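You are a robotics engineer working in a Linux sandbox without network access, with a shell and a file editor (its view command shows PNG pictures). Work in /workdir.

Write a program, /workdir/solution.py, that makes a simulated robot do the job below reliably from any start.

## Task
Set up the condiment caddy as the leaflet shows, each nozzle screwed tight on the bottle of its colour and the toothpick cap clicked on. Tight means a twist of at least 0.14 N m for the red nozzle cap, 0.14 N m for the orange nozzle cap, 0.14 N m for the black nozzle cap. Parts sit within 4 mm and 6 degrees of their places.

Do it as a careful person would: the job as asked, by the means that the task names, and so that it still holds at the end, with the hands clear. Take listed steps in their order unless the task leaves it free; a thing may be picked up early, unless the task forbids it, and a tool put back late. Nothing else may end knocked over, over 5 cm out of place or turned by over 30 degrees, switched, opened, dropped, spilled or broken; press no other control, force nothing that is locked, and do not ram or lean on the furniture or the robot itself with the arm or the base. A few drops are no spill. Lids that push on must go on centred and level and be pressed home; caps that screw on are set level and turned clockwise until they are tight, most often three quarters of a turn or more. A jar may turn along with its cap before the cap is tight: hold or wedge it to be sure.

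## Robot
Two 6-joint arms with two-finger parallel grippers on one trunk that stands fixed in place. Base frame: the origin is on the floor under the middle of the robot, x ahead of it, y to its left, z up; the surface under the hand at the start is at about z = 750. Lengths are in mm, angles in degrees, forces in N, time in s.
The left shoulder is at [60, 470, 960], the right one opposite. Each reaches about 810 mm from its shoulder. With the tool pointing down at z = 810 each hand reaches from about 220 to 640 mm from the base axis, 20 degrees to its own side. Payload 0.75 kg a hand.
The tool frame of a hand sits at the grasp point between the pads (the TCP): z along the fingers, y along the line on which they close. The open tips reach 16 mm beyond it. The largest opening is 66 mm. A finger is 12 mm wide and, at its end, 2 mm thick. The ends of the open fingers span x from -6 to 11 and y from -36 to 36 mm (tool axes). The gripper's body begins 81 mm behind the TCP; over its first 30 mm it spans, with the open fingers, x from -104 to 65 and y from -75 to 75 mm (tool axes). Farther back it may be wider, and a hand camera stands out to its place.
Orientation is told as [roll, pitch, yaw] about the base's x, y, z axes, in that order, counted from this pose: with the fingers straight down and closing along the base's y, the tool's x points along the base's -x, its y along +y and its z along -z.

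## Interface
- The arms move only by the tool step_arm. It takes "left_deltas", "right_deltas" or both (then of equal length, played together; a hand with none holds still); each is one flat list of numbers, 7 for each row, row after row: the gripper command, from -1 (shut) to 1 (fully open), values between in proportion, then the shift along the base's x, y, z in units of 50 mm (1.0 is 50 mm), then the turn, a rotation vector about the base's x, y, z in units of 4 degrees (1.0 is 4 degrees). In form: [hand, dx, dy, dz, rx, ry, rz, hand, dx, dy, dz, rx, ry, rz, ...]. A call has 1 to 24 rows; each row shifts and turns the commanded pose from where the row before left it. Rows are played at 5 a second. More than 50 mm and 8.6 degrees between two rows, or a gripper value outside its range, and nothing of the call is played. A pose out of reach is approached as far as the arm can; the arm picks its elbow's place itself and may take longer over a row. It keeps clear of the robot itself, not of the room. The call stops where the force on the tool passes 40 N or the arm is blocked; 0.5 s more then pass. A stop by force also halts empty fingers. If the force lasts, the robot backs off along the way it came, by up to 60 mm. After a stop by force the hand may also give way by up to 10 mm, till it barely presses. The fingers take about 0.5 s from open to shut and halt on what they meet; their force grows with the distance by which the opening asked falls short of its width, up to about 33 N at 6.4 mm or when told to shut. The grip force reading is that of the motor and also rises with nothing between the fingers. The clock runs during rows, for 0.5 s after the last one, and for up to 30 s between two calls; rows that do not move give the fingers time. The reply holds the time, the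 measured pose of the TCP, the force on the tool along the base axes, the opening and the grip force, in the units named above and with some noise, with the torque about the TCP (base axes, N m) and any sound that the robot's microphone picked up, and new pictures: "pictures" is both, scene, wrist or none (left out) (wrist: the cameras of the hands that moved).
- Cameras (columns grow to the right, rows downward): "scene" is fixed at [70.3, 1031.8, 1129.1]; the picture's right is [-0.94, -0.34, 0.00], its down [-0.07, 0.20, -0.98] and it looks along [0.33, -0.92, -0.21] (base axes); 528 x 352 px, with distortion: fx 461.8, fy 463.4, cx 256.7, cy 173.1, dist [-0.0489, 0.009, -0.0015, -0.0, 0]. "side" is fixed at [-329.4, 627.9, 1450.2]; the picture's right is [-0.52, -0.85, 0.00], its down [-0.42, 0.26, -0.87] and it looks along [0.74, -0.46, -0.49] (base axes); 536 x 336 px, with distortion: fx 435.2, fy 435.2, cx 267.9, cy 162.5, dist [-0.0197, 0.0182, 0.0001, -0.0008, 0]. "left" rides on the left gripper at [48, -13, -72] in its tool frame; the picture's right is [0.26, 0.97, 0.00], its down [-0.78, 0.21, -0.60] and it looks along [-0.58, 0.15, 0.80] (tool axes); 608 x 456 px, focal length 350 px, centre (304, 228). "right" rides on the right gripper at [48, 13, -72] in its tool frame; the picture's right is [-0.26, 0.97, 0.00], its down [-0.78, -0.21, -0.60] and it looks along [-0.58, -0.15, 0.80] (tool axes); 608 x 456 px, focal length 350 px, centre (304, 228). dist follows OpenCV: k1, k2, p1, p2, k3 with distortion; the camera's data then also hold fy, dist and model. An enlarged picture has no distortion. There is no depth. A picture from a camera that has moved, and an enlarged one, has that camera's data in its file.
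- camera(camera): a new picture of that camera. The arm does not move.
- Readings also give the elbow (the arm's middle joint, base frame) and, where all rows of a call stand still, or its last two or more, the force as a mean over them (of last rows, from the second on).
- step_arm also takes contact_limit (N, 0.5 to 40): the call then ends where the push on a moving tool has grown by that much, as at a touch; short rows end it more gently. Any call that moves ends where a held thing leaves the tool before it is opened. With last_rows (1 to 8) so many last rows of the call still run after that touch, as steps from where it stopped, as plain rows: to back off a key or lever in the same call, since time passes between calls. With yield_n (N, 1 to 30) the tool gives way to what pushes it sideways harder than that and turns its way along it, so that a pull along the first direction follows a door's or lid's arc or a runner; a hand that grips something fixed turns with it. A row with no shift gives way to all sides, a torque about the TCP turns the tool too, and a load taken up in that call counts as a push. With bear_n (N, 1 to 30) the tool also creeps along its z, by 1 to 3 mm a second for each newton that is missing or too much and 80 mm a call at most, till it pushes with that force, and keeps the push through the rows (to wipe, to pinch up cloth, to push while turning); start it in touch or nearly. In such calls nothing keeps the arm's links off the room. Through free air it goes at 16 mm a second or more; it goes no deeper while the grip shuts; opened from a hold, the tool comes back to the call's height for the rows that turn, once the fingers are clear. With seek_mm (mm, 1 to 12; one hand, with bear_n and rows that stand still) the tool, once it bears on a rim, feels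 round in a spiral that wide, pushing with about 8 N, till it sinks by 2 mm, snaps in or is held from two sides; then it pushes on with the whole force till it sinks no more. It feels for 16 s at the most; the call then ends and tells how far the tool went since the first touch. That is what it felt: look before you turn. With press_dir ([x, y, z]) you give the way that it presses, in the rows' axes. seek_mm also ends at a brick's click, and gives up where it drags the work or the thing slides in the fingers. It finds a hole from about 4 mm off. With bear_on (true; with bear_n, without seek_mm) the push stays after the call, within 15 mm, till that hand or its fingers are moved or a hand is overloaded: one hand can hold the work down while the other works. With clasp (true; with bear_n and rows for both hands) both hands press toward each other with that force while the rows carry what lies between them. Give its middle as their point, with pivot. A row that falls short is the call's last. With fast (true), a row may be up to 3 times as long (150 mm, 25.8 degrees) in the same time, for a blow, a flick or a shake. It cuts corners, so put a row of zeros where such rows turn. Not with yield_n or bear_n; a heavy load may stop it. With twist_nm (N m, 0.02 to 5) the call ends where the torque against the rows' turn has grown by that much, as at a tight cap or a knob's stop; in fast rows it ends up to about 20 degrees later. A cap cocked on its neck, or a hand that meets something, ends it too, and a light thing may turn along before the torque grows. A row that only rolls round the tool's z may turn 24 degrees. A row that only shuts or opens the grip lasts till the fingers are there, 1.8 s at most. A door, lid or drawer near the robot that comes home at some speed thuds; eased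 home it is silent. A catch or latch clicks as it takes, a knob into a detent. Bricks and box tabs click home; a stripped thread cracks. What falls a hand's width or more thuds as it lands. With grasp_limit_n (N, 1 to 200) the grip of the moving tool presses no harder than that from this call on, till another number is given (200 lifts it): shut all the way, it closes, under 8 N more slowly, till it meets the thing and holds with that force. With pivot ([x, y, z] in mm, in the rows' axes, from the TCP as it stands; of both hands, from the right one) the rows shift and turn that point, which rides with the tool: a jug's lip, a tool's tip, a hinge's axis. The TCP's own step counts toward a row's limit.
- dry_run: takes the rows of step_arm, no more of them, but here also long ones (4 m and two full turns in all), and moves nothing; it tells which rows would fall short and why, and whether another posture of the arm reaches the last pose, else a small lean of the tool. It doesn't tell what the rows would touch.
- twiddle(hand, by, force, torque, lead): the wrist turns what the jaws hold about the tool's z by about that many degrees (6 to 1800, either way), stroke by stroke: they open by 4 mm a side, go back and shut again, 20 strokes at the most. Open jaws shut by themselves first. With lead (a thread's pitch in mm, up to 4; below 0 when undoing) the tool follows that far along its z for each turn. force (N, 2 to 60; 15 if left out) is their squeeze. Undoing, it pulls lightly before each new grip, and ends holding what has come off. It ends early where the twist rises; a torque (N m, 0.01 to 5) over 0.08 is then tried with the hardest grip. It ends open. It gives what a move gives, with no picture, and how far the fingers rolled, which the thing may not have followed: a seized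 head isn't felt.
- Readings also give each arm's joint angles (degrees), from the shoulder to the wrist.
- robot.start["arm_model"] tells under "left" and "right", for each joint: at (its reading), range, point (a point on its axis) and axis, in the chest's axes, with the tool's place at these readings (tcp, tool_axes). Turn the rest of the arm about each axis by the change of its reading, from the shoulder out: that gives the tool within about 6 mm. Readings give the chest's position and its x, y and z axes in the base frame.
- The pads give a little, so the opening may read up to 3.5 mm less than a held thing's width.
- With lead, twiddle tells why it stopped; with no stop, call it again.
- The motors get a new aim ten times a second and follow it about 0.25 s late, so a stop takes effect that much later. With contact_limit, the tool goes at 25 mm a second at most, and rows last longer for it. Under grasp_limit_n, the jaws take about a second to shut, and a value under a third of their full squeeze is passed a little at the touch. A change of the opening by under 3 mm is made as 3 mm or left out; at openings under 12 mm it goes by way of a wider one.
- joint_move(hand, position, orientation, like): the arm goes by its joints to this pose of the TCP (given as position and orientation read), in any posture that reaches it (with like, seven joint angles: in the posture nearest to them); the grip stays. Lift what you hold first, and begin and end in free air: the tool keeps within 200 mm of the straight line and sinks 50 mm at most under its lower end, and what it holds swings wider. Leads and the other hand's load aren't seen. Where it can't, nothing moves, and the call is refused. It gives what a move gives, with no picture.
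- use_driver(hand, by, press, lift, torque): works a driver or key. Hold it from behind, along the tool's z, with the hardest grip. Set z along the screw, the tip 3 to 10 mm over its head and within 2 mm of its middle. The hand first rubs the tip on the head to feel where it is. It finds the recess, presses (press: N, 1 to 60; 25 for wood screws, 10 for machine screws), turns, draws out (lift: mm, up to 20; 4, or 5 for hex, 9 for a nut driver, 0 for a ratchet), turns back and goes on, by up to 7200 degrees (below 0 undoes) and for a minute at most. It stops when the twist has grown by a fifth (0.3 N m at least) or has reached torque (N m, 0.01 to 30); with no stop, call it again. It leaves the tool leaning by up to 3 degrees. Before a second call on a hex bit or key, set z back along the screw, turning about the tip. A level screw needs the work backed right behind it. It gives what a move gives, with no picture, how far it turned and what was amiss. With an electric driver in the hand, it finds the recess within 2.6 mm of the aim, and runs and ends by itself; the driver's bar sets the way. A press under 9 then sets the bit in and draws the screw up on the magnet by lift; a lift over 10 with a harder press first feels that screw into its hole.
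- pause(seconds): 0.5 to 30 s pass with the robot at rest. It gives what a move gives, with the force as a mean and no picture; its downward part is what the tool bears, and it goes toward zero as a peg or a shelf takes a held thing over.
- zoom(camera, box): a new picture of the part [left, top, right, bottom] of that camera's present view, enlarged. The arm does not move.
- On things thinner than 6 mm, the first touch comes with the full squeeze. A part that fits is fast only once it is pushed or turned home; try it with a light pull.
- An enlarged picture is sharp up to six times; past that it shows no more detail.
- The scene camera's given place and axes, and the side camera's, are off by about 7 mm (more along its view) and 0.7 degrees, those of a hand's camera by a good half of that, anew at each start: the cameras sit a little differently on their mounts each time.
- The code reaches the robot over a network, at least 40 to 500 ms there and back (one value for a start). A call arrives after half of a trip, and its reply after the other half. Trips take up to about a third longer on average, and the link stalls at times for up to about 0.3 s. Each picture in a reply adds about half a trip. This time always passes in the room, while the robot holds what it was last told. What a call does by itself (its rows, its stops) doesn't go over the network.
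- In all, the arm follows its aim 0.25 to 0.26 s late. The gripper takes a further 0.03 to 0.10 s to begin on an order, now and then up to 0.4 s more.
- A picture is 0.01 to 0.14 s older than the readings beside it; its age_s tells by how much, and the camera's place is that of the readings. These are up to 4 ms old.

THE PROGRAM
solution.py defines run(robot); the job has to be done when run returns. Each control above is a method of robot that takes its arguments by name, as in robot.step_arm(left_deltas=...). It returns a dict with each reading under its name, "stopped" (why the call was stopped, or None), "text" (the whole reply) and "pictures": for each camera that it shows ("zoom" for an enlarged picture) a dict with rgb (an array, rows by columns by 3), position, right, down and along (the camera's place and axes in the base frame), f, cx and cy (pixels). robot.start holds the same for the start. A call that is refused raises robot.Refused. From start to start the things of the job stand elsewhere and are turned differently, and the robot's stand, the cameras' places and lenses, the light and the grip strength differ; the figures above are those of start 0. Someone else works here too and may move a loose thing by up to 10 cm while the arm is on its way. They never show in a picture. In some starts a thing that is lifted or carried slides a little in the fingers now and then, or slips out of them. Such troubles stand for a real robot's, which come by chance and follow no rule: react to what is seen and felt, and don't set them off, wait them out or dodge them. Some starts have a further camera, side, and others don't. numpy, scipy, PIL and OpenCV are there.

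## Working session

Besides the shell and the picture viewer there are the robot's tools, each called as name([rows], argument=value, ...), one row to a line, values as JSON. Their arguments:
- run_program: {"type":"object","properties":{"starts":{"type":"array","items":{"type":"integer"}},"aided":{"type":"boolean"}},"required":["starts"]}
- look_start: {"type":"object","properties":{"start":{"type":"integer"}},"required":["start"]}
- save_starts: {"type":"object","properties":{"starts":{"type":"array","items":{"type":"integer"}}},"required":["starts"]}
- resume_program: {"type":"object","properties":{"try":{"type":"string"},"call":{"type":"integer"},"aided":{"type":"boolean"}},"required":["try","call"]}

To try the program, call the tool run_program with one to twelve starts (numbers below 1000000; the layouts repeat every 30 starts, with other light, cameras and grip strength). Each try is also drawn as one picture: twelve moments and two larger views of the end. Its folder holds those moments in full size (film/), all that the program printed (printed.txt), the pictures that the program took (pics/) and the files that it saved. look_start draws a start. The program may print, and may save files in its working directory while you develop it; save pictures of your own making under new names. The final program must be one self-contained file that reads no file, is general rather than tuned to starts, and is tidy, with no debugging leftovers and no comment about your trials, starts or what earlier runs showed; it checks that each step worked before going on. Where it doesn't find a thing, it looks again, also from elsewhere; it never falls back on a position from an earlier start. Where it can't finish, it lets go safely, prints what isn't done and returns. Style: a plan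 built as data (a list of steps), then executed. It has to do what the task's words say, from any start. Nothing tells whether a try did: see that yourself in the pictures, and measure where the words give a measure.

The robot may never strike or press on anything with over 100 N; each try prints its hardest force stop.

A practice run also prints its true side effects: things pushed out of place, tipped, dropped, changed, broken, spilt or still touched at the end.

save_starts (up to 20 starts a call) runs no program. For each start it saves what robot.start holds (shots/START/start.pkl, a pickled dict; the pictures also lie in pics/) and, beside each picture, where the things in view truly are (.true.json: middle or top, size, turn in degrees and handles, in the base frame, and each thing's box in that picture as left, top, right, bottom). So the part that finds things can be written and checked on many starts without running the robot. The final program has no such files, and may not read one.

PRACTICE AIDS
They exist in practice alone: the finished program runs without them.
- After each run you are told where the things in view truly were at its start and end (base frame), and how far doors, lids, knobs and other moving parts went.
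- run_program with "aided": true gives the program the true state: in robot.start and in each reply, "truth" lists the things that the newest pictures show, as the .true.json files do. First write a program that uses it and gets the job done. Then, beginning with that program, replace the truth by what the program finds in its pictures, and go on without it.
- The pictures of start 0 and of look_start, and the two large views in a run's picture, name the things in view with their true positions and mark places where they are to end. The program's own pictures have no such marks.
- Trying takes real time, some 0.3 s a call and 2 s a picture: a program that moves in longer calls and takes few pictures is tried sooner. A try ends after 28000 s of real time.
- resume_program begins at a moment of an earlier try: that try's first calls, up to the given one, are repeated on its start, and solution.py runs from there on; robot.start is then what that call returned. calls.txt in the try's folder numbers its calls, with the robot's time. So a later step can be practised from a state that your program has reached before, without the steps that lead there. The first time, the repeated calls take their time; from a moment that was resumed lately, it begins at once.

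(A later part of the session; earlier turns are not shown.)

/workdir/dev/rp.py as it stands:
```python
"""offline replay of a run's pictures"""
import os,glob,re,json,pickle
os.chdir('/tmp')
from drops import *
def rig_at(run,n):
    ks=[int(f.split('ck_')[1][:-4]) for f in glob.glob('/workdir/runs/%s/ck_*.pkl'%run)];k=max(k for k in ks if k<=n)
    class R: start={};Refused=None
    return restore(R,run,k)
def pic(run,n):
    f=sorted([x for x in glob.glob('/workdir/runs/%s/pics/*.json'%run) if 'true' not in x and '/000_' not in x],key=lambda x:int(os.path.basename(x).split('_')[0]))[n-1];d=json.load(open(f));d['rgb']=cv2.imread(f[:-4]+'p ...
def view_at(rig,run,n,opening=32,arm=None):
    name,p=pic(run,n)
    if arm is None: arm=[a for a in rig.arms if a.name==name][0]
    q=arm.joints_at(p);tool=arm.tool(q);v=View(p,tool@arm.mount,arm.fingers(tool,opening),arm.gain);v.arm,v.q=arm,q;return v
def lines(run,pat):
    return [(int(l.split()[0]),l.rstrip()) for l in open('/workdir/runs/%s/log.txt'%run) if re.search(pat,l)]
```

run_program(starts=[66,68,69,71,72,73,75,76,78,89,90,92])

```text
start 66: the program ran to its end; ended at 1283 s after 716 calls; force stops 0; side effects: none; picture: runs/039_start66/film.png
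truly, at the start (base frame, mm): condiment caddy middle [460.0, -237.0, 767.0], turned 1.0 degrees; handle board middle [639.0, 140.0, 813.0], turned -78.0 degrees; table number middle [590.0, 129.0, 793.0], turned -78.0 degrees; chilli sauce bottle middle [249.0, 229.0, 810.0], turned 25.0 degrees; tomato sauce bottle middle [530.0, -92.0, 810.0], turned -39.0 degrees; soy sauce bottle middle [577.0, -6.0, 810.0], turned 124.0 degrees; relish pot middle [507.0, -497.0, 776.0], turned 44.0 degrees; pot lid middle [256.0, -180.0, 763.0], turned 80.0 degrees; chopstick cup middle [270.0, -357.0, 795.0], turned -65.0 degrees; chopstick bundle middle [297.0, -4.0, 763.0], turned 163.0 degrees; toothpick jar middle [633.0, -406.0, 781.0], turned 152.0 degrees; tissue box middle [249.0, -461.0, 781.0], turned -137.0 degrees; red nozzle cap middle [501.0, 139.0, 762.0], turned -18.0 degrees; orange nozzle cap middle [570.0, 268.0, 762.0], turned 25.0 degrees; black nozzle cap middle [403.0, 281.0, 762.0], turned -13.0 degrees; toothpick jar cap middle [425.0, -103.0, 757.0], turned 131.0 degrees
truly, at the end (base frame, mm): condiment caddy middle [460.0, -237.0, 767.0], turned 1.0 degrees; handle board middle [459.0, -237.0, 813.0], turned -179.0 degrees; table number middle [459.0, -237.0, 889.0], turned 1.0 degrees; chilli sauce bottle middle [363.0, -283.0, 818.0], turned -91.0 degrees; tomato sauce bottle middle [429.0, -282.0, 818.0], turned -90.0 degrees; soy sauce bottle middle [493.0, -279.0, 818.0], turned -178.0 degrees; relish pot middle [367.0, -195.0, 784.0], turned 90.0 degrees; pot lid middle [368.0, -195.0, 817.0], turned 95.0 degrees; chopstick cup middle [443.0, -193.0, 803.0], turned -64.0 degrees; chopstick bundle middle [444.0, -193.0, 862.0], turned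 51.0 degrees; toothpick jar middle [560.0, -280.0, 789.0], turned 167.0 degrees; tissue box middle [538.0, -191.0, 789.0], turned 1.0 degrees; red nozzle cap middle [363.0, -283.0, 888.0], turned -163.0 degrees; orange nozzle cap middle [429.0, -282.0, 888.0], turned -141.0 degrees; black nozzle cap middle [493.0, -279.0, 888.0], turned -153.0 degrees; toothpick jar cap middle [560.0, -280.0, 819.0], turned 52.0 degrees
Trouble: the handle is not where it should be.
The caddy is set up.

start 68: the program ran to its end; ended at 1077 s after 568 calls; force stops 0; side effects: none; picture: runs/039_start68/film.png
truly, at the start (base frame, mm): condiment caddy middle [429.0, -99.0, 767.0], turned -93.0 degrees; handle board middle [515.0, 234.0, 813.0], turned -112.0 degrees; table number middle [469.0, 252.0, 793.0], turned -112.0 degrees; chilli sauce bottle middle [650.0, 124.0, 810.0], turned 47.0 degrees; tomato sauce bottle middle [334.0, 249.0, 810.0], turned -59.0 degrees; soy sauce bottle middle [250.0, 221.0, 810.0], turned -96.0 degrees; relish pot middle [455.0, -349.0, 776.0], turned -101.0 degrees; pot lid middle [351.0, -328.0, 763.0], turned -5.0 degrees; chopstick cup middle [259.0, -306.0, 795.0], turned -31.0 degrees; chopstick bundle middle [275.0, -126.0, 763.0], turned -173.0 degrees; toothpick jar middle [231.0, -436.0, 781.0], turned -46.0 degrees; tissue box middle [559.0, -446.0, 781.0], turned -101.0 degrees; red nozzle cap middle [326.0, 323.0, 762.0], turned -93.0 degrees; orange nozzle cap middle [364.0, 172.0, 762.0], turned 169.0 degrees; black nozzle cap middle [479.0, 92.0, 762.0], turned -169.0 degrees; toothpick jar cap middle [560.0, -228.0, 757.0], turned -133.0 degrees
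truly, at the end (base frame, mm): condiment caddy middle [429.0, -100.0, 767.0], turned -93.0 degrees; handle board middle [429.0, -100.0, 813.0], turned 87.0 degrees; table number middle [427.0, -101.0, 889.0], turned 87.0 degrees; chilli sauce bottle middle [389.0, 3.0, 818.0], turned -3.0 degrees; tomato sauce bottle middle [386.0, -64.0, 818.0], turned 88.0 degrees; soy sauce bottle middle [384.0, -131.0, 818.0], turned 88.0 degrees; relish pot middle [478.0, -10.0, 784.0], turned -118.0 degrees; pot lid middle [478.0, -9.0, 817.0], turned -53.0 degrees; chopstick cup middle [473.0, -87.0, 803.0], turned -32.0 degrees; chopstick bundle middle [474.0, -88.0, 862.0], turned -152.0 degrees; toothpick jar middle [380.0, -197.0, 789.0], turned -18.0 degrees; tissue box middle [469.0, -179.0, 789.0], turned -92.0 degrees; red nozzle cap middle [389.0, 3.0, 888.0], turned 17.0 degrees; orange nozzle cap middle [386.0, -64.0, 888.0], turned -61.0 degrees; black nozzle cap middle [384.0, -131.0, 888.0], turned -14.0 degrees; toothpick jar cap middle [380.0, -197.0, 819.0], turned -115.0 degrees
The caddy is set up.

start 69: the program ran to its end; ended at 1768 s after 808 calls; force stops 0; side effects: none; picture: runs/039_start69/film.png
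truly, at the start (base frame, mm): condiment caddy middle [538.0, -39.0, 767.0], turned 83.0 degrees; handle board middle [635.0, 273.0, 813.0], turned -102.0 degrees; table number middle [586.0, 283.0, 793.0], turned -102.0 degrees; chilli sauce bottle middle [340.0, 395.0, 810.0], turned 99.0 degrees; tomato sauce bottle middle [398.0, 308.0, 810.0], turned -36.0 degrees; soy sauce bottle middle [396.0, 3.0, 810.0], turned -154.0 degrees; relish pot middle [524.0, -252.0, 776.0], turned -76.0 degrees; pot lid middle [582.0, -346.0, 763.0], turned -97.0 degrees; chopstick cup middle [332.0, -175.0, 795.0], turned 94.0 degrees; chopstick bundle middle [315.0, 26.0, 763.0], turned -178.0 degrees; toothpick jar middle [612.0, -250.0, 781.0], turned 105.0 degrees; tissue box middle [452.0, -326.0, 781.0], turned -162.0 degrees; red nozzle cap middle [376.0, 124.0, 762.0], turned 144.0 degrees; orange nozzle cap middle [341.0, 200.0, 772.0], turned -104.0 degrees; black nozzle cap middle [487.0, 154.0, 762.0], turned -15.0 degrees; toothpick jar cap middle [360.0, -273.0, 757.0], turned 2.0 degrees
truly, at the end (base frame, mm): condiment caddy middle [538.0, -39.0, 767.0], turned 83.0 degrees; handle board middle [537.0, -40.0, 813.0], turned -97.0 degrees; table number middle [538.0, -39.0, 889.0], turned 83.0 degrees; chilli sauce bottle middle [568.0, -143.0, 818.0], turned 83.0 degrees; tomato sauce bottle middle [577.0, -77.0, 818.0], turned -97.0 degrees; soy sauce bottle middle [584.0, -12.0, 818.0], turned 172.0 degrees; relish pot middle [483.0, -124.0, 784.0], turned -69.0 degrees; pot lid middle [484.0, -125.0, 817.0], turned -75.0 degrees; chopstick cup middle [492.0, -50.0, 803.0], turned 85.0 degrees; chopstick bundle middle [492.0, -50.0, 862.0], turned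 68.0 degrees; toothpick jar middle [593.0, 53.0, 789.0], turned 173.0 degrees; tissue box middle [505.0, 45.0, 789.0], turned 83.0 degrees; red nozzle cap middle [568.0, -143.0, 888.0], turned -81.0 degrees; orange nozzle cap middle [577.0, -77.0, 888.0], turned 51.0 degrees; black nozzle cap middle [584.0, -12.0, 888.0], turned -67.0 degrees; toothpick jar cap middle [593.0, 53.0, 819.0], turned 100.0 degrees
Trouble: the orange bottle is not where it should be.
The caddy is set up.

start 71: the program ran to its end; ended at 1357 s after 698 calls; force stops 0; side effects: none; picture: runs/039_start71/film.png
truly, at the start (base frame, mm): condiment caddy middle [504.0, -15.0, 767.0], turned 89.0 degrees; handle board middle [551.0, 251.0, 813.0], turned -102.0 degrees; table number middle [502.0, 261.0, 793.0], turned -102.0 degrees; chilli sauce bottle middle [639.0, 137.0, 810.0], turned -164.0 degrees; tomato sauce bottle middle [385.0, 216.0, 810.0], turned -27.0 degrees; soy sauce bottle middle [344.0, 87.0, 810.0], turned 135.0 degrees; relish pot middle [349.0, -35.0, 776.0], turned -64.0 degrees; pot lid middle [557.0, -339.0, 763.0], turned -49.0 degrees; chopstick cup middle [364.0, -271.0, 795.0], turned 45.0 degrees; chopstick bundle middle [251.0, -9.0, 763.0], turned 168.0 degrees; toothpick jar middle [237.0, -399.0, 781.0], turned -43.0 degrees; tissue box middle [346.0, -188.0, 781.0], turned 157.0 degrees; red nozzle cap middle [349.0, 307.0, 762.0], turned 110.0 degrees; orange nozzle cap middle [304.0, 220.0, 762.0], turned 99.0 degrees; black nozzle cap middle [424.0, 360.0, 762.0], turned 53.0 degrees; toothpick jar cap middle [460.0, -239.0, 757.0], turned -11.0 degrees
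truly, at the end (base frame, mm): condiment caddy middle [504.0, -15.0, 767.0], turned 88.0 degrees; handle board middle [504.0, -15.0, 813.0], turned -92.0 degrees; table number middle [505.0, -16.0, 889.0], turned 88.0 degrees; chilli sauce bottle middle [544.0, -115.0, 818.0], turned 87.0 degrees; tomato sauce bottle middle [546.0, -49.0, 818.0], turned -2.0 degrees; soy sauce bottle middle [548.0, 17.0, 818.0], turned 87.0 degrees; relish pot middle [457.0, -105.0, 784.0], turned -76.0 degrees; pot lid middle [457.0, -106.0, 817.0], turned -20.0 degrees; chopstick cup middle [460.0, -30.0, 803.0], turned 58.0 degrees; chopstick bundle middle [460.0, -31.0, 862.0], turned 89.0 degrees; toothpick jar middle [551.0, 82.0, 789.0], turned 16.0 degrees; tissue box middle [463.0, 64.0, 789.0], turned -92.0 degrees; red nozzle cap middle [544.0, -115.0, 888.0], turned -126.0 degrees; orange nozzle cap middle [546.0, -49.0, 888.0], turned -49.0 degrees; black nozzle cap middle [548.0, 17.0, 888.0], turned -16.0 degrees; toothpick jar cap middle [551.0, 82.0, 819.0], turned 33.0 degrees
Trouble: the pot is not where it should be.
The caddy is set up.

start 72: the program ran to its end; ended at 1230 s after 639 calls; force stops 0; side effects: none; picture: runs/039_start72/film.png
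truly, at the start (base frame, mm): condiment caddy middle [497.0, -47.0, 767.0], turned 1.0 degrees; handle board middle [640.0, 284.0, 813.0], turned -88.0 degrees; table number middle [590.0, 283.0, 793.0], turned -88.0 degrees; chilli sauce bottle middle [311.0, 119.0, 810.0], turned -47.0 degrees; tomato sauce bottle middle [411.0, 382.0, 810.0], turned 132.0 degrees; soy sauce bottle middle [623.0, 97.0, 810.0], turned 135.0 degrees; relish pot middle [463.0, -402.0, 776.0], turned 170.0 degrees; pot lid middle [431.0, -183.0, 763.0], turned -15.0 degrees; chopstick cup middle [553.0, -296.0, 795.0], turned -39.0 degrees; chopstick bundle middle [309.0, -30.0, 763.0], turned -172.0 degrees; toothpick jar middle [426.0, -299.0, 781.0], turned 70.0 degrees; tissue box middle [355.0, -401.0, 781.0], turned 9.0 degrees; red nozzle cap middle [290.0, 208.0, 762.0], turned 95.0 degrees; orange nozzle cap middle [469.0, 289.0, 762.0], turned -62.0 degrees; black nozzle cap middle [425.0, 92.0, 762.0], turned 144.0 degrees; toothpick jar cap middle [299.0, -181.0, 757.0], turned 28.0 degrees
truly, at the end (base frame, mm): condiment caddy middle [495.0, -54.0, 767.0], turned -1.0 degrees; handle board middle [496.0, -54.0, 813.0], turned 179.0 degrees; table number middle [495.0, -54.0, 889.0], turned -1.0 degrees; chilli sauce bottle middle [396.0, -96.0, 818.0], turned -91.0 degrees; tomato sauce bottle middle [461.0, -98.0, 818.0], turned 1.0 degrees; soy sauce bottle middle [527.0, -99.0, 818.0], turned -4.0 degrees; relish pot middle [405.0, -7.0, 784.0], turned -143.0 degrees; pot lid middle [405.0, -8.0, 817.0], turned 14.0 degrees; chopstick cup middle [481.0, -10.0, 803.0], turned -11.0 degrees; chopstick bundle middle [482.0, -9.0, 862.0], turned -16.0 degrees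; toothpick jar middle [595.0, -100.0, 789.0], turned 110.0 degrees; tissue box middle [575.0, -12.0, 789.0], turned 179.0 degrees; red nozzle cap middle [396.0, -96.0, 888.0], turned -139.0 degrees; orange nozzle cap middle [461.0, -98.0, 888.0], turned -120.0 degrees; black nozzle cap middle [527.0, -99.0, 888.0], turned -66.0 degrees; toothpick jar cap middle [595.0, -100.0, 819.0], turned -27.0 degrees
Trouble: the right arm cannot reach.
The caddy is set up.

start 73: the program ran to its end; ended at 2322 s after 1118 calls; force stops 1, the hardest at 40 N; side effects: none; picture: runs/039_start73/film.png
truly, at the start (base frame, mm): condiment caddy middle [547.0, -69.0, 767.0], turned 67.0 degrees; handle board middle [679.0, 198.0, 813.0], turned -69.0 degrees; table number middle [633.0, 180.0, 793.0], turned -69.0 degrees; chilli sauce bottle middle [516.0, 182.0, 810.0], turned 89.0 degrees; tomato sauce bottle middle [502.0, 270.0, 810.0], turned -61.0 degrees; soy sauce bottle middle [471.0, 355.0, 810.0], turned -21.0 degrees; relish pot middle [688.0, -281.0, 776.0], turned 93.0 degrees; pot lid middle [556.0, -285.0, 763.0], turned -137.0 degrees; chopstick cup middle [460.0, -416.0, 795.0], turned -15.0 degrees; chopstick bundle middle [350.0, -147.0, 763.0], turned -168.0 degrees; toothpick jar middle [680.0, -369.0, 781.0], turned 60.0 degrees; tissue box middle [373.0, -390.0, 781.0], turned -148.0 degrees; red nozzle cap middle [416.0, 227.0, 762.0], turned 159.0 degrees; orange nozzle cap middle [372.0, 25.0, 762.0], turned -89.0 degrees; black nozzle cap middle [456.0, 151.0, 762.0], turned -76.0 degrees; toothpick jar cap middle [427.0, -263.0, 757.0], turned 100.0 degrees
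truly, at the end (base frame, mm): condiment caddy middle [547.0, -69.0, 767.0], turned 67.0 degrees; handle board middle [547.0, -70.0, 813.0], turned -113.0 degrees; table number middle [637.0, 182.0, 778.0], turned -1.0 degrees; chilli sauce bottle middle [548.0, -178.0, 818.0], turned 67.0 degrees; tomato sauce bottle middle [576.0, -116.0, 818.0], turned -26.0 degrees; soy sauce bottle middle [602.0, -56.0, 818.0], turned -25.0 degrees; relish pot middle [472.0, -136.0, 784.0], turned 85.0 degrees; pot lid middle [473.0, -136.0, 817.0], turned -115.0 degrees; chopstick cup middle [500.0, -66.0, 803.0], turned 18.0 degrees; chopstick bundle middle [501.0, -66.0, 862.0], turned 67.0 degrees; toothpick jar middle [625.0, 4.0, 789.0], turned 156.0 degrees; tissue box middle [539.0, 20.0, 789.0], turned -113.0 degrees; red nozzle cap middle [548.0, -178.0, 888.0], turned -156.0 degrees; orange nozzle cap middle [576.0, -116.0, 888.0], turned -11.0 degrees; black nozzle cap middle [602.0, -56.0, 888.0], turned -179.0 degrees; toothpick jar cap middle [625.0, 4.0, 819.0], turned -133.0 degrees
Trouble: the left arm was stopped: stopped in row 8 (left hand): the force on the tool passed its limit at 40 N (the readings are from after the stop); the commanded pose is now the measured one.
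Trouble: the card cannot be got at.
Trouble: the card cannot be got at.
Trouble: the card cannot be got at.
Trouble: the card cannot be got at.
Trouble: the card cannot be got at.
Trouble: the card is not where it should be.
Trouble: the card cannot be got at.
Trouble: the card cannot be got at.
Trouble: the card cannot be got at.
Trouble: the card cannot be got at.
Trouble: the card cannot be got at.
Trouble: the card cannot be got at.
Trouble: the card cannot be got at.
Trouble: the card cannot be got at.
Trouble: the card cannot be got at.
Trouble: the card cannot be got at.
Trouble: the card is not where it should be.
Not done: table number in the handle (card).

start 75: the program ran to its end; ended at 1314 s after 596 calls; force stops 0; side effects: none; picture: runs/039_start75/film.png
truly, at the start (base frame, mm): condiment caddy middle [453.0, 32.0, 767.0], turned 2.0 degrees; handle board middle [615.0, 284.0, 813.0], turned -61.0 degrees; table number middle [572.0, 259.0, 793.0], turned -61.0 degrees; chilli sauce bottle middle [643.0, 125.0, 810.0], turned 121.0 degrees; tomato sauce bottle middle [421.0, 181.0, 810.0], turned -75.0 degrees; soy sauce bottle middle [407.0, -104.0, 810.0], turned -77.0 degrees; relish pot middle [539.0, -305.0, 776.0], turned 162.0 degrees; pot lid middle [451.0, -311.0, 763.0], turned 27.0 degrees; chopstick cup middle [547.0, -100.0, 795.0], turned -13.0 degrees; chopstick bundle middle [272.0, -26.0, 763.0], turned 179.0 degrees; toothpick jar middle [498.0, -189.0, 781.0], turned 79.0 degrees; tissue box middle [352.0, -283.0, 781.0], turned 164.0 degrees; red nozzle cap middle [364.0, 271.0, 762.0], turned -16.0 degrees; orange nozzle cap middle [390.0, 373.0, 762.0], turned 57.0 degrees; black nozzle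 cap middle [273.0, 234.0, 762.0], turned -157.0 degrees; toothpick jar cap middle [274.0, -384.0, 757.0], turned 50.0 degrees
truly, at the end (base frame, mm): condiment caddy middle [453.0, 31.0, 767.0], turned 2.0 degrees; handle board middle [454.0, 30.0, 813.0], turned 2.0 degrees; table number middle [454.0, 30.0, 889.0], turned 1.0 degrees; chilli sauce bottle middle [355.0, -16.0, 818.0], turned -178.0 degrees; tomato sauce bottle middle [420.0, -15.0, 818.0], turned -178.0 degrees; soy sauce bottle middle [486.0, -11.0, 818.0], turned 2.0 degrees; relish pot middle [359.0, 72.0, 784.0], turned -152.0 degrees; pot lid middle [359.0, 73.0, 817.0], turned 105.0 degrees; chopstick cup middle [436.0, 74.0, 803.0], turned 3.0 degrees; chopstick bundle middle [436.0, 74.0, 862.0], turned -28.0 degrees; toothpick jar middle [554.0, -9.0, 789.0], turned -159.0 degrees; tissue box middle [530.0, 78.0, 789.0], turned 2.0 degrees; red nozzle cap middle [355.0, -16.0, 888.0], turned 14.0 degrees; orange nozzle cap middle [420.0, -15.0, 888.0], turned -98.0 degrees; black nozzle cap middle [486.0, -11.0, 888.0], turned -91.0 degrees; toothpick jar cap middle [554.0, -9.0, 819.0], turned -114.0 degrees
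The caddy is set up.

start 76: the program ran to its end; ended at 1297 s after 667 calls; force stops 0; side effects: none; picture: runs/039_start76/film.png
truly, at the start (base frame, mm): condiment caddy middle [463.0, -61.0, 767.0], turned 90.0 degrees; handle board middle [688.0, 301.0, 813.0], turned -93.0 degrees; table number middle [638.0, 304.0, 793.0], turned -93.0 degrees; chilli sauce bottle middle [587.0, 152.0, 810.0], turned 125.0 degrees; tomato sauce bottle middle [339.0, 370.0, 810.0], turned 100.0 degrees; soy sauce bottle middle [486.0, 136.0, 810.0], turned -54.0 degrees; relish pot middle [541.0, -259.0, 776.0], turned 123.0 degrees; pot lid middle [634.0, -82.0, 763.0], turned -96.0 degrees; chopstick cup middle [434.0, -358.0, 795.0], turned -106.0 degrees; chopstick bundle middle [310.0, 0.0, 763.0], turned 177.0 degrees; toothpick jar middle [622.0, -259.0, 781.0], turned -129.0 degrees; tissue box middle [331.0, -309.0, 781.0], turned 106.0 degrees; red nozzle cap middle [503.0, 278.0, 762.0], turned 163.0 degrees; orange nozzle cap middle [434.0, 354.0, 762.0], turned -74.0 degrees; black nozzle cap middle [402.0, 183.0, 762.0], turned 1.0 degrees; toothpick jar cap middle [310.0, -175.0, 757.0], turned 84.0 degrees
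truly, at the end (base frame, mm): condiment caddy middle [462.0, -62.0, 767.0], turned 90.0 degrees; handle board middle [462.0, -61.0, 813.0], turned -90.0 degrees; table number middle [463.0, -61.0, 889.0], turned -90.0 degrees; chilli sauce bottle middle [507.0, -160.0, 818.0], turned 0.0 degrees; tomato sauce bottle middle [506.0, -95.0, 818.0], turned -93.0 degrees; soy sauce bottle middle [506.0, -28.0, 818.0], turned 177.0 degrees; relish pot middle [418.0, -153.0, 784.0], turned 139.0 degrees; pot lid middle [419.0, -152.0, 817.0], turned -156.0 degrees; chopstick cup middle [418.0, -79.0, 803.0], turned -75.0 degrees; chopstick bundle middle [418.0, -79.0, 862.0], turned 60.0 degrees; toothpick jar middle [506.0, 38.0, 789.0], turned -100.0 degrees; tissue box middle [418.0, 16.0, 789.0], turned -90.0 degrees; red nozzle cap middle [507.0, -160.0, 888.0], turned 77.0 degrees; orange nozzle cap middle [506.0, -95.0, 888.0], turned -32.0 degrees; black nozzle cap middle [506.0, -28.0, 888.0], turned -88.0 degrees; toothpick jar cap middle [506.0, 38.0, 819.0], turned 115.0 degrees
Trouble: the handle is not where it should be.
The caddy is set up.

start 78: the program ran to its end; ended at 1287 s after 618 calls; force stops 0; side effects: none; picture: runs/039_start78/film.png
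truly, at the start (base frame, mm): condiment caddy middle [409.0, -12.0, 767.0], turned -93.0 degrees; handle board middle [532.0, 204.0, 813.0], turned -95.0 degrees; table number middle [482.0, 208.0, 793.0], turned -95.0 degrees; chilli sauce bottle middle [628.0, 173.0, 810.0], turned -25.0 degrees; tomato sauce bottle middle [262.0, 319.0, 810.0], turned 138.0 degrees; soy sauce bottle middle [424.0, 337.0, 810.0], turned 177.0 degrees; relish pot middle [445.0, -277.0, 776.0], turned 84.0 degrees; pot lid middle [338.0, -324.0, 763.0], turned 115.0 degrees; chopstick cup middle [597.0, -45.0, 795.0], turned -63.0 degrees; chopstick bundle middle [270.0, -19.0, 763.0], turned -180.0 degrees; toothpick jar middle [431.0, -405.0, 781.0], turned 101.0 degrees; tissue box middle [561.0, -424.0, 781.0], turned 112.0 degrees; red nozzle cap middle [265.0, 393.0, 762.0], turned -128.0 degrees; orange nozzle cap middle [423.0, 409.0, 762.0], turned 177.0 degrees; black nozzle cap middle [340.0, 164.0, 762.0], turned 6.0 degrees; toothpick jar cap middle [571.0, -214.0, 757.0], turned -2.0 degrees
truly, at the end (base frame, mm): condiment caddy middle [409.0, -12.0, 767.0], turned -93.0 degrees; handle board middle [409.0, -11.0, 813.0], turned -93.0 degrees; table number middle [409.0, -11.0, 889.0], turned -93.0 degrees; chilli sauce bottle middle [371.0, 90.0, 818.0], turned -94.0 degrees; tomato sauce bottle middle [367.0, 23.0, 818.0], turned 86.0 degrees; soy sauce bottle middle [363.0, -44.0, 818.0], turned 87.0 degrees; relish pot middle [459.0, 78.0, 784.0], turned 50.0 degrees; pot lid middle [459.0, 78.0, 817.0], turned 65.0 degrees; chopstick cup middle [455.0, 3.0, 803.0], turned -51.0 degrees; chopstick bundle middle [456.0, 2.0, 862.0], turned 72.0 degrees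; toothpick jar middle [360.0, -108.0, 789.0], turned 144.0 degrees; tissue box middle [449.0, -91.0, 789.0], turned -93.0 degrees; red nozzle cap middle [371.0, 90.0, 888.0], turned -80.0 degrees; orange nozzle cap middle [367.0, 23.0, 888.0], turned 41.0 degrees; black nozzle cap middle [363.0, -44.0, 888.0], turned -139.0 degrees; toothpick jar cap middle [360.0, -108.0, 819.0], turned 26.0 degrees
The caddy is set up.

start 89: the program ran to its end; ended at 1209 s after 632 calls; force stops 0; side effects: none; picture: runs/039_start89/film.png
truly, at the start (base frame, mm): condiment caddy middle [428.0, -158.0, 767.0], turned -83.0 degrees; handle board middle [634.0, 96.0, 813.0], turned -89.0 degrees; table number middle [584.0, 96.0, 793.0], turned -89.0 degrees; chilli sauce bottle middle [382.0, 46.0, 810.0], turned -22.0 degrees; tomato sauce bottle middle [310.0, 140.0, 810.0], turned 47.0 degrees; soy sauce bottle middle [613.0, -70.0, 810.0], turned -1.0 degrees; relish pot middle [488.0, -407.0, 776.0], turned -59.0 degrees; pot lid middle [494.0, -551.0, 763.0], turned 138.0 degrees; chopstick cup middle [326.0, -540.0, 795.0], turned -155.0 degrees; chopstick bundle middle [288.0, -199.0, 763.0], turned 173.0 degrees; toothpick jar middle [246.0, -493.0, 781.0], turned -172.0 degrees; tissue box middle [336.0, -370.0, 781.0], turned 79.0 degrees; red nozzle cap middle [282.0, 221.0, 762.0], turned -160.0 degrees; orange nozzle cap middle [241.0, 16.0, 762.0], turned 180.0 degrees; black nozzle cap middle [297.0, -66.0, 762.0], turned -78.0 degrees; toothpick jar cap middle [255.0, -383.0, 757.0], turned 141.0 degrees
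truly, at the end (base frame, mm): condiment caddy middle [428.0, -158.0, 767.0], turned -83.0 degrees; handle board middle [429.0, -157.0, 813.0], turned -83.0 degrees; table number middle [429.0, -158.0, 889.0], turned -83.0 degrees; chilli sauce bottle middle [374.0, -64.0, 818.0], turned -84.0 degrees; tomato sauce bottle middle [381.0, -130.0, 818.0], turned -83.0 degrees; soy sauce bottle middle [390.0, -196.0, 818.0], turned -84.0 degrees; relish pot middle [461.0, -60.0, 784.0], turned -7.0 degrees; pot lid middle [461.0, -59.0, 817.0], turned -170.0 degrees; chopstick cup middle [471.0, -136.0, 803.0], turned -99.0 degrees; chopstick bundle middle [472.0, -136.0, 862.0], turned -129.0 degrees; toothpick jar middle [396.0, -260.0, 789.0], turned -120.0 degrees; tissue box middle [482.0, -229.0, 789.0], turned 97.0 degrees; red nozzle cap middle [374.0, -64.0, 888.0], turned -101.0 degrees; orange nozzle cap middle [381.0, -130.0, 888.0], turned 7.0 degrees; black nozzle cap middle [390.0, -196.0, 888.0], turned -22.0 degrees; toothpick jar cap middle [396.0, -260.0, 819.0], turned 73.0 degrees
Trouble: the chopstick bundle does not go in.
The caddy is set up.

start 90: the program ran to its end; ended at 1273 s after 647 calls; force stops 0; side effects: none; picture: runs/039_start90/film.png
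truly, at the start (base frame, mm): condiment caddy middle [494.0, -158.0, 767.0], turned -91.0 degrees; handle board middle [678.0, 144.0, 813.0], turned -74.0 degrees; table number middle [629.0, 131.0, 793.0], turned -74.0 degrees; chilli sauce bottle middle [446.0, 116.0, 810.0], turned 122.0 degrees; tomato sauce bottle middle [521.0, 311.0, 810.0], turned 25.0 degrees; soy sauce bottle middle [368.0, 102.0, 810.0], turned -12.0 degrees; relish pot middle [287.0, -357.0, 776.0], turned -63.0 degrees; pot lid middle [327.0, -227.0, 763.0], turned 86.0 degrees; chopstick cup middle [507.0, -337.0, 795.0], turned 16.0 degrees; chopstick bundle middle [312.0, -74.0, 763.0], turned -173.0 degrees; toothpick jar middle [440.0, -491.0, 781.0], turned 49.0 degrees; tissue box middle [396.0, -423.0, 781.0], turned 19.0 degrees; red nozzle cap middle [346.0, 182.0, 762.0], turned 97.0 degrees; orange nozzle cap middle [369.0, 243.0, 762.0], turned 152.0 degrees; black nozzle cap middle [670.0, -49.0, 762.0], turned -26.0 degrees; toothpick jar cap middle [507.0, -522.0, 757.0], turned -179.0 degrees
truly, at the end (base frame, mm): condiment caddy middle [494.0, -158.0, 767.0], turned -91.0 degrees; handle board middle [494.0, -157.0, 813.0], turned 89.0 degrees; table number middle [495.0, -157.0, 889.0], turned -91.0 degrees; chilli sauce bottle middle [451.0, -59.0, 818.0], turned 178.0 degrees; tomato sauce bottle middle [450.0, -123.0, 818.0], turned -1.0 degrees; soy sauce bottle middle [449.0, -189.0, 818.0], turned -91.0 degrees; relish pot middle [540.0, -66.0, 784.0], turned 26.0 degrees; pot lid middle [539.0, -66.0, 817.0], turned 144.0 degrees; chopstick cup middle [538.0, -144.0, 803.0], turned 30.0 degrees; chopstick bundle middle [540.0, -145.0, 862.0], turned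 -166.0 degrees; toothpick jar middle [448.0, -257.0, 789.0], turned 77.0 degrees; tissue box middle [536.0, -237.0, 789.0], turned 89.0 degrees; red nozzle cap middle [451.0, -59.0, 888.0], turned -122.0 degrees; orange nozzle cap middle [450.0, -123.0, 888.0], turned -2.0 degrees; black nozzle cap middle [449.0, -189.0, 888.0], turned 102.0 degrees; toothpick jar cap middle [448.0, -257.0, 819.0], turned -120.0 degrees
The caddy is set up.

start 92: the program ran to its end; ended at 1084 s after 576 calls; force stops 0; side effects: none; picture: runs/039_start92/film.png
truly, at the start (base frame, mm): condiment caddy middle [440.0, -143.0, 767.0], turned -90.0 degrees; handle board middle [589.0, 175.0, 813.0], turned -74.0 degrees; table number middle [541.0, 161.0, 793.0], turned -74.0 degrees; chilli sauce bottle middle [568.0, -3.0, 810.0], turned 42.0 degrees; tomato sauce bottle middle [439.0, 296.0, 810.0], turned -113.0 degrees; soy sauce bottle middle [412.0, 51.0, 810.0], turned 121.0 degrees; relish pot middle [537.0, -355.0, 776.0], turned -144.0 degrees; pot lid middle [436.0, -326.0, 763.0], turned -174.0 degrees; chopstick cup middle [618.0, -483.0, 795.0], turned 121.0 degrees; chopstick bundle middle [267.0, -81.0, 763.0], turned -168.0 degrees; toothpick jar middle [350.0, -383.0, 781.0], turned -177.0 degrees; tissue box middle [300.0, -456.0, 781.0], turned -49.0 degrees; red nozzle cap middle [215.0, 316.0, 762.0], turned 167.0 degrees; orange nozzle cap middle [341.0, 85.0, 762.0], turned 18.0 degrees; black nozzle cap middle [291.0, 222.0, 762.0], turned -113.0 degrees; toothpick jar cap middle [258.0, -239.0, 757.0], turned 27.0 degrees
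truly, at the end (base frame, mm): condiment caddy middle [440.0, -143.0, 767.0], turned -90.0 degrees; handle board middle [440.0, -144.0, 813.0], turned -90.0 degrees; table number middle [440.0, -144.0, 889.0], turned -90.0 degrees; chilli sauce bottle middle [396.0, -44.0, 818.0], turned 0.0 degrees; tomato sauce bottle middle [396.0, -110.0, 818.0], turned -90.0 degrees; soy sauce bottle middle [396.0, -176.0, 818.0], turned 89.0 degrees; relish pot middle [485.0, -51.0, 784.0], turned -115.0 degrees; pot lid middle [484.0, -50.0, 817.0], turned -144.0 degrees; chopstick cup middle [483.0, -128.0, 803.0], turned 150.0 degrees; chopstick bundle middle [484.0, -128.0, 862.0], turned -165.0 degrees; toothpick jar middle [395.0, -243.0, 789.0], turned -162.0 degrees; tissue box middle [485.0, -221.0, 789.0], turned 90.0 degrees; red nozzle cap middle [396.0, -44.0, 888.0], turned -121.0 degrees; orange nozzle cap middle [396.0, -110.0, 888.0], turned -34.0 degrees; black nozzle cap middle [396.0, -176.0, 888.0], turned -16.0 degrees; toothpick jar cap middle [395.0, -243.0, 819.0], turned 42.0 degrees
The caddy is set up.
```

View /workdir/runs/039_start73/film.png

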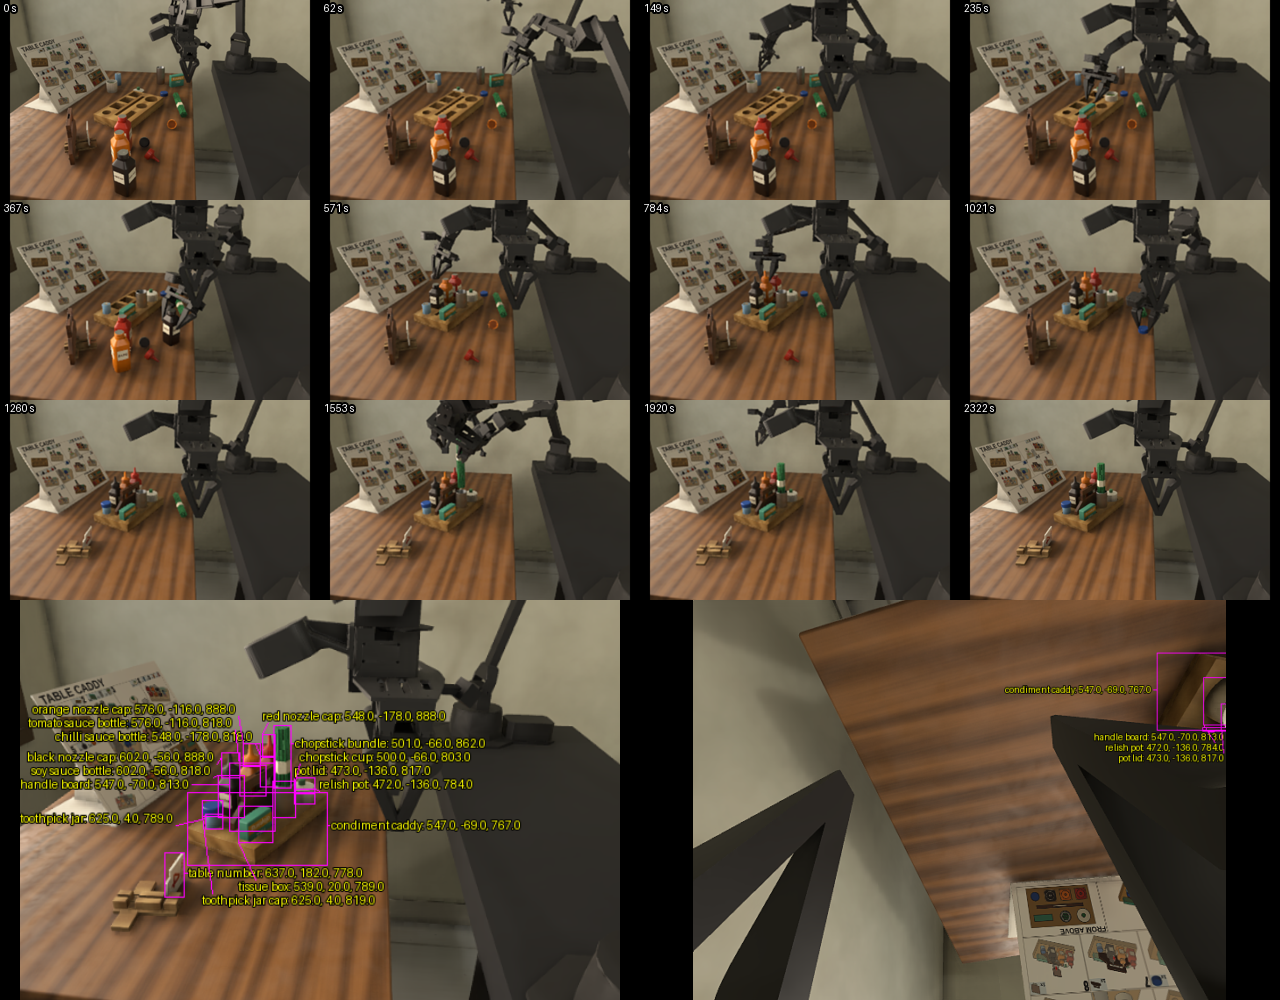

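```bash
cd /workdir; ls runs/039_start73 | head; ls runs/039_start73/pics | wc -l; grep -n -i "stop" runs/039_start73/calls.txt | grep -v -i "twist\|torque\|touch\|contact" | head -20; sed -n 1,5p runs/039_start73/calls.txt | cut -c1-300; cat dev/rb.py
```

```text
calls.txt
film
film.png
pics
printed.txt
solution.py
716
1 2.2 s step_arm
2 5.1 s step_arm
3 5.2 s camera
4 9.2 s step_arm
5 9.3 s camera
"""rebuilds a rig from the pictures of an unaided run"""
from rp import *
def picture(f):
    d=json.load(open(f[:-3]+'json'));d['rgb']=cv2.imread(f)[:,:,::-1].copy();return d
def files(run): return sorted([f for f in glob.glob('/workdir/runs/%s/pics/*.png'%run) if '/000_' not in f],key=lambda x:int(os.path.basename(x).split('_')[0]))
def view_of(rig,f,opening=66,name=None):
    arm=[a for a in rig.arms if a.name==(name or f.split('_')[-1][:-4])][0];p=picture(f)
    q=arm.joints_at(p);tool=arm.tool(q);v=View(p,tool@arm.mount,arm.fingers(tool,opening),arm.gain);v.arm,v.q=arm,q;return v
def at_call(rig,run,n,**k): return view_of(rig,files(run)[[int(l.split()[0]) for l in open('/workdir/runs/%s/calls.txt'%run) if 'camera' in l or 'zoom' in l].index(n)],**k)
def rebuild(run):
    s=run.split('start')[1]
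    class R: start=pickle.load(open('/workdir/shots/%s/start.pkl'%s,'rb'));Refused=None
    rig=Rig(R);fs=iter(files(run));keep=sol.view_from,sol.park,sol.viewpoints
    sol.view_from=lambda rig,arm,q:view_of(rig,next(fs));sol.park=lambda *a:0;sol.viewpoints=lambda rig,arm,*a:[arm.q]
    views=sol.calibrate(rig);sol.view_from,sol.park,sol.viewpoints=keep
    views+=[view_of(rig,next(fs)) for _ in range(14)]
    rig.table=table_corners(views);rig.room[WALL]=pose(p=(0,min(-600,rig.table[0][1]),0));rig.unknown=[]
    for t in rig.things.values():
        if t.pose is None: recognise(rig,views,t)
    for a in rig.arms: a.q=a.aim=a.joints(pose(tool_axes(0,0),a.shoulder+[270,-30*a.side,110]))
    return rig
def cached(run):
    f='/workdir/runs/%s/ck_1.pkl'%run
    if not os.path.exists(f):
        rig=rebuild(run);os.chdir('/workdir/runs/'+run);S.n=1;checkpoint(rig,'');os.chdir('/tmp')
    return rig_at(run,1)
def put_in(rig,*names):
    for n in names or [n for _,ns in PLAN for n in ns if n!='rack']:
        t=rig.things[n];t.seated=t.fastened=True;rig.move(t,shifted(t.goal,-t.sink*UP))
```

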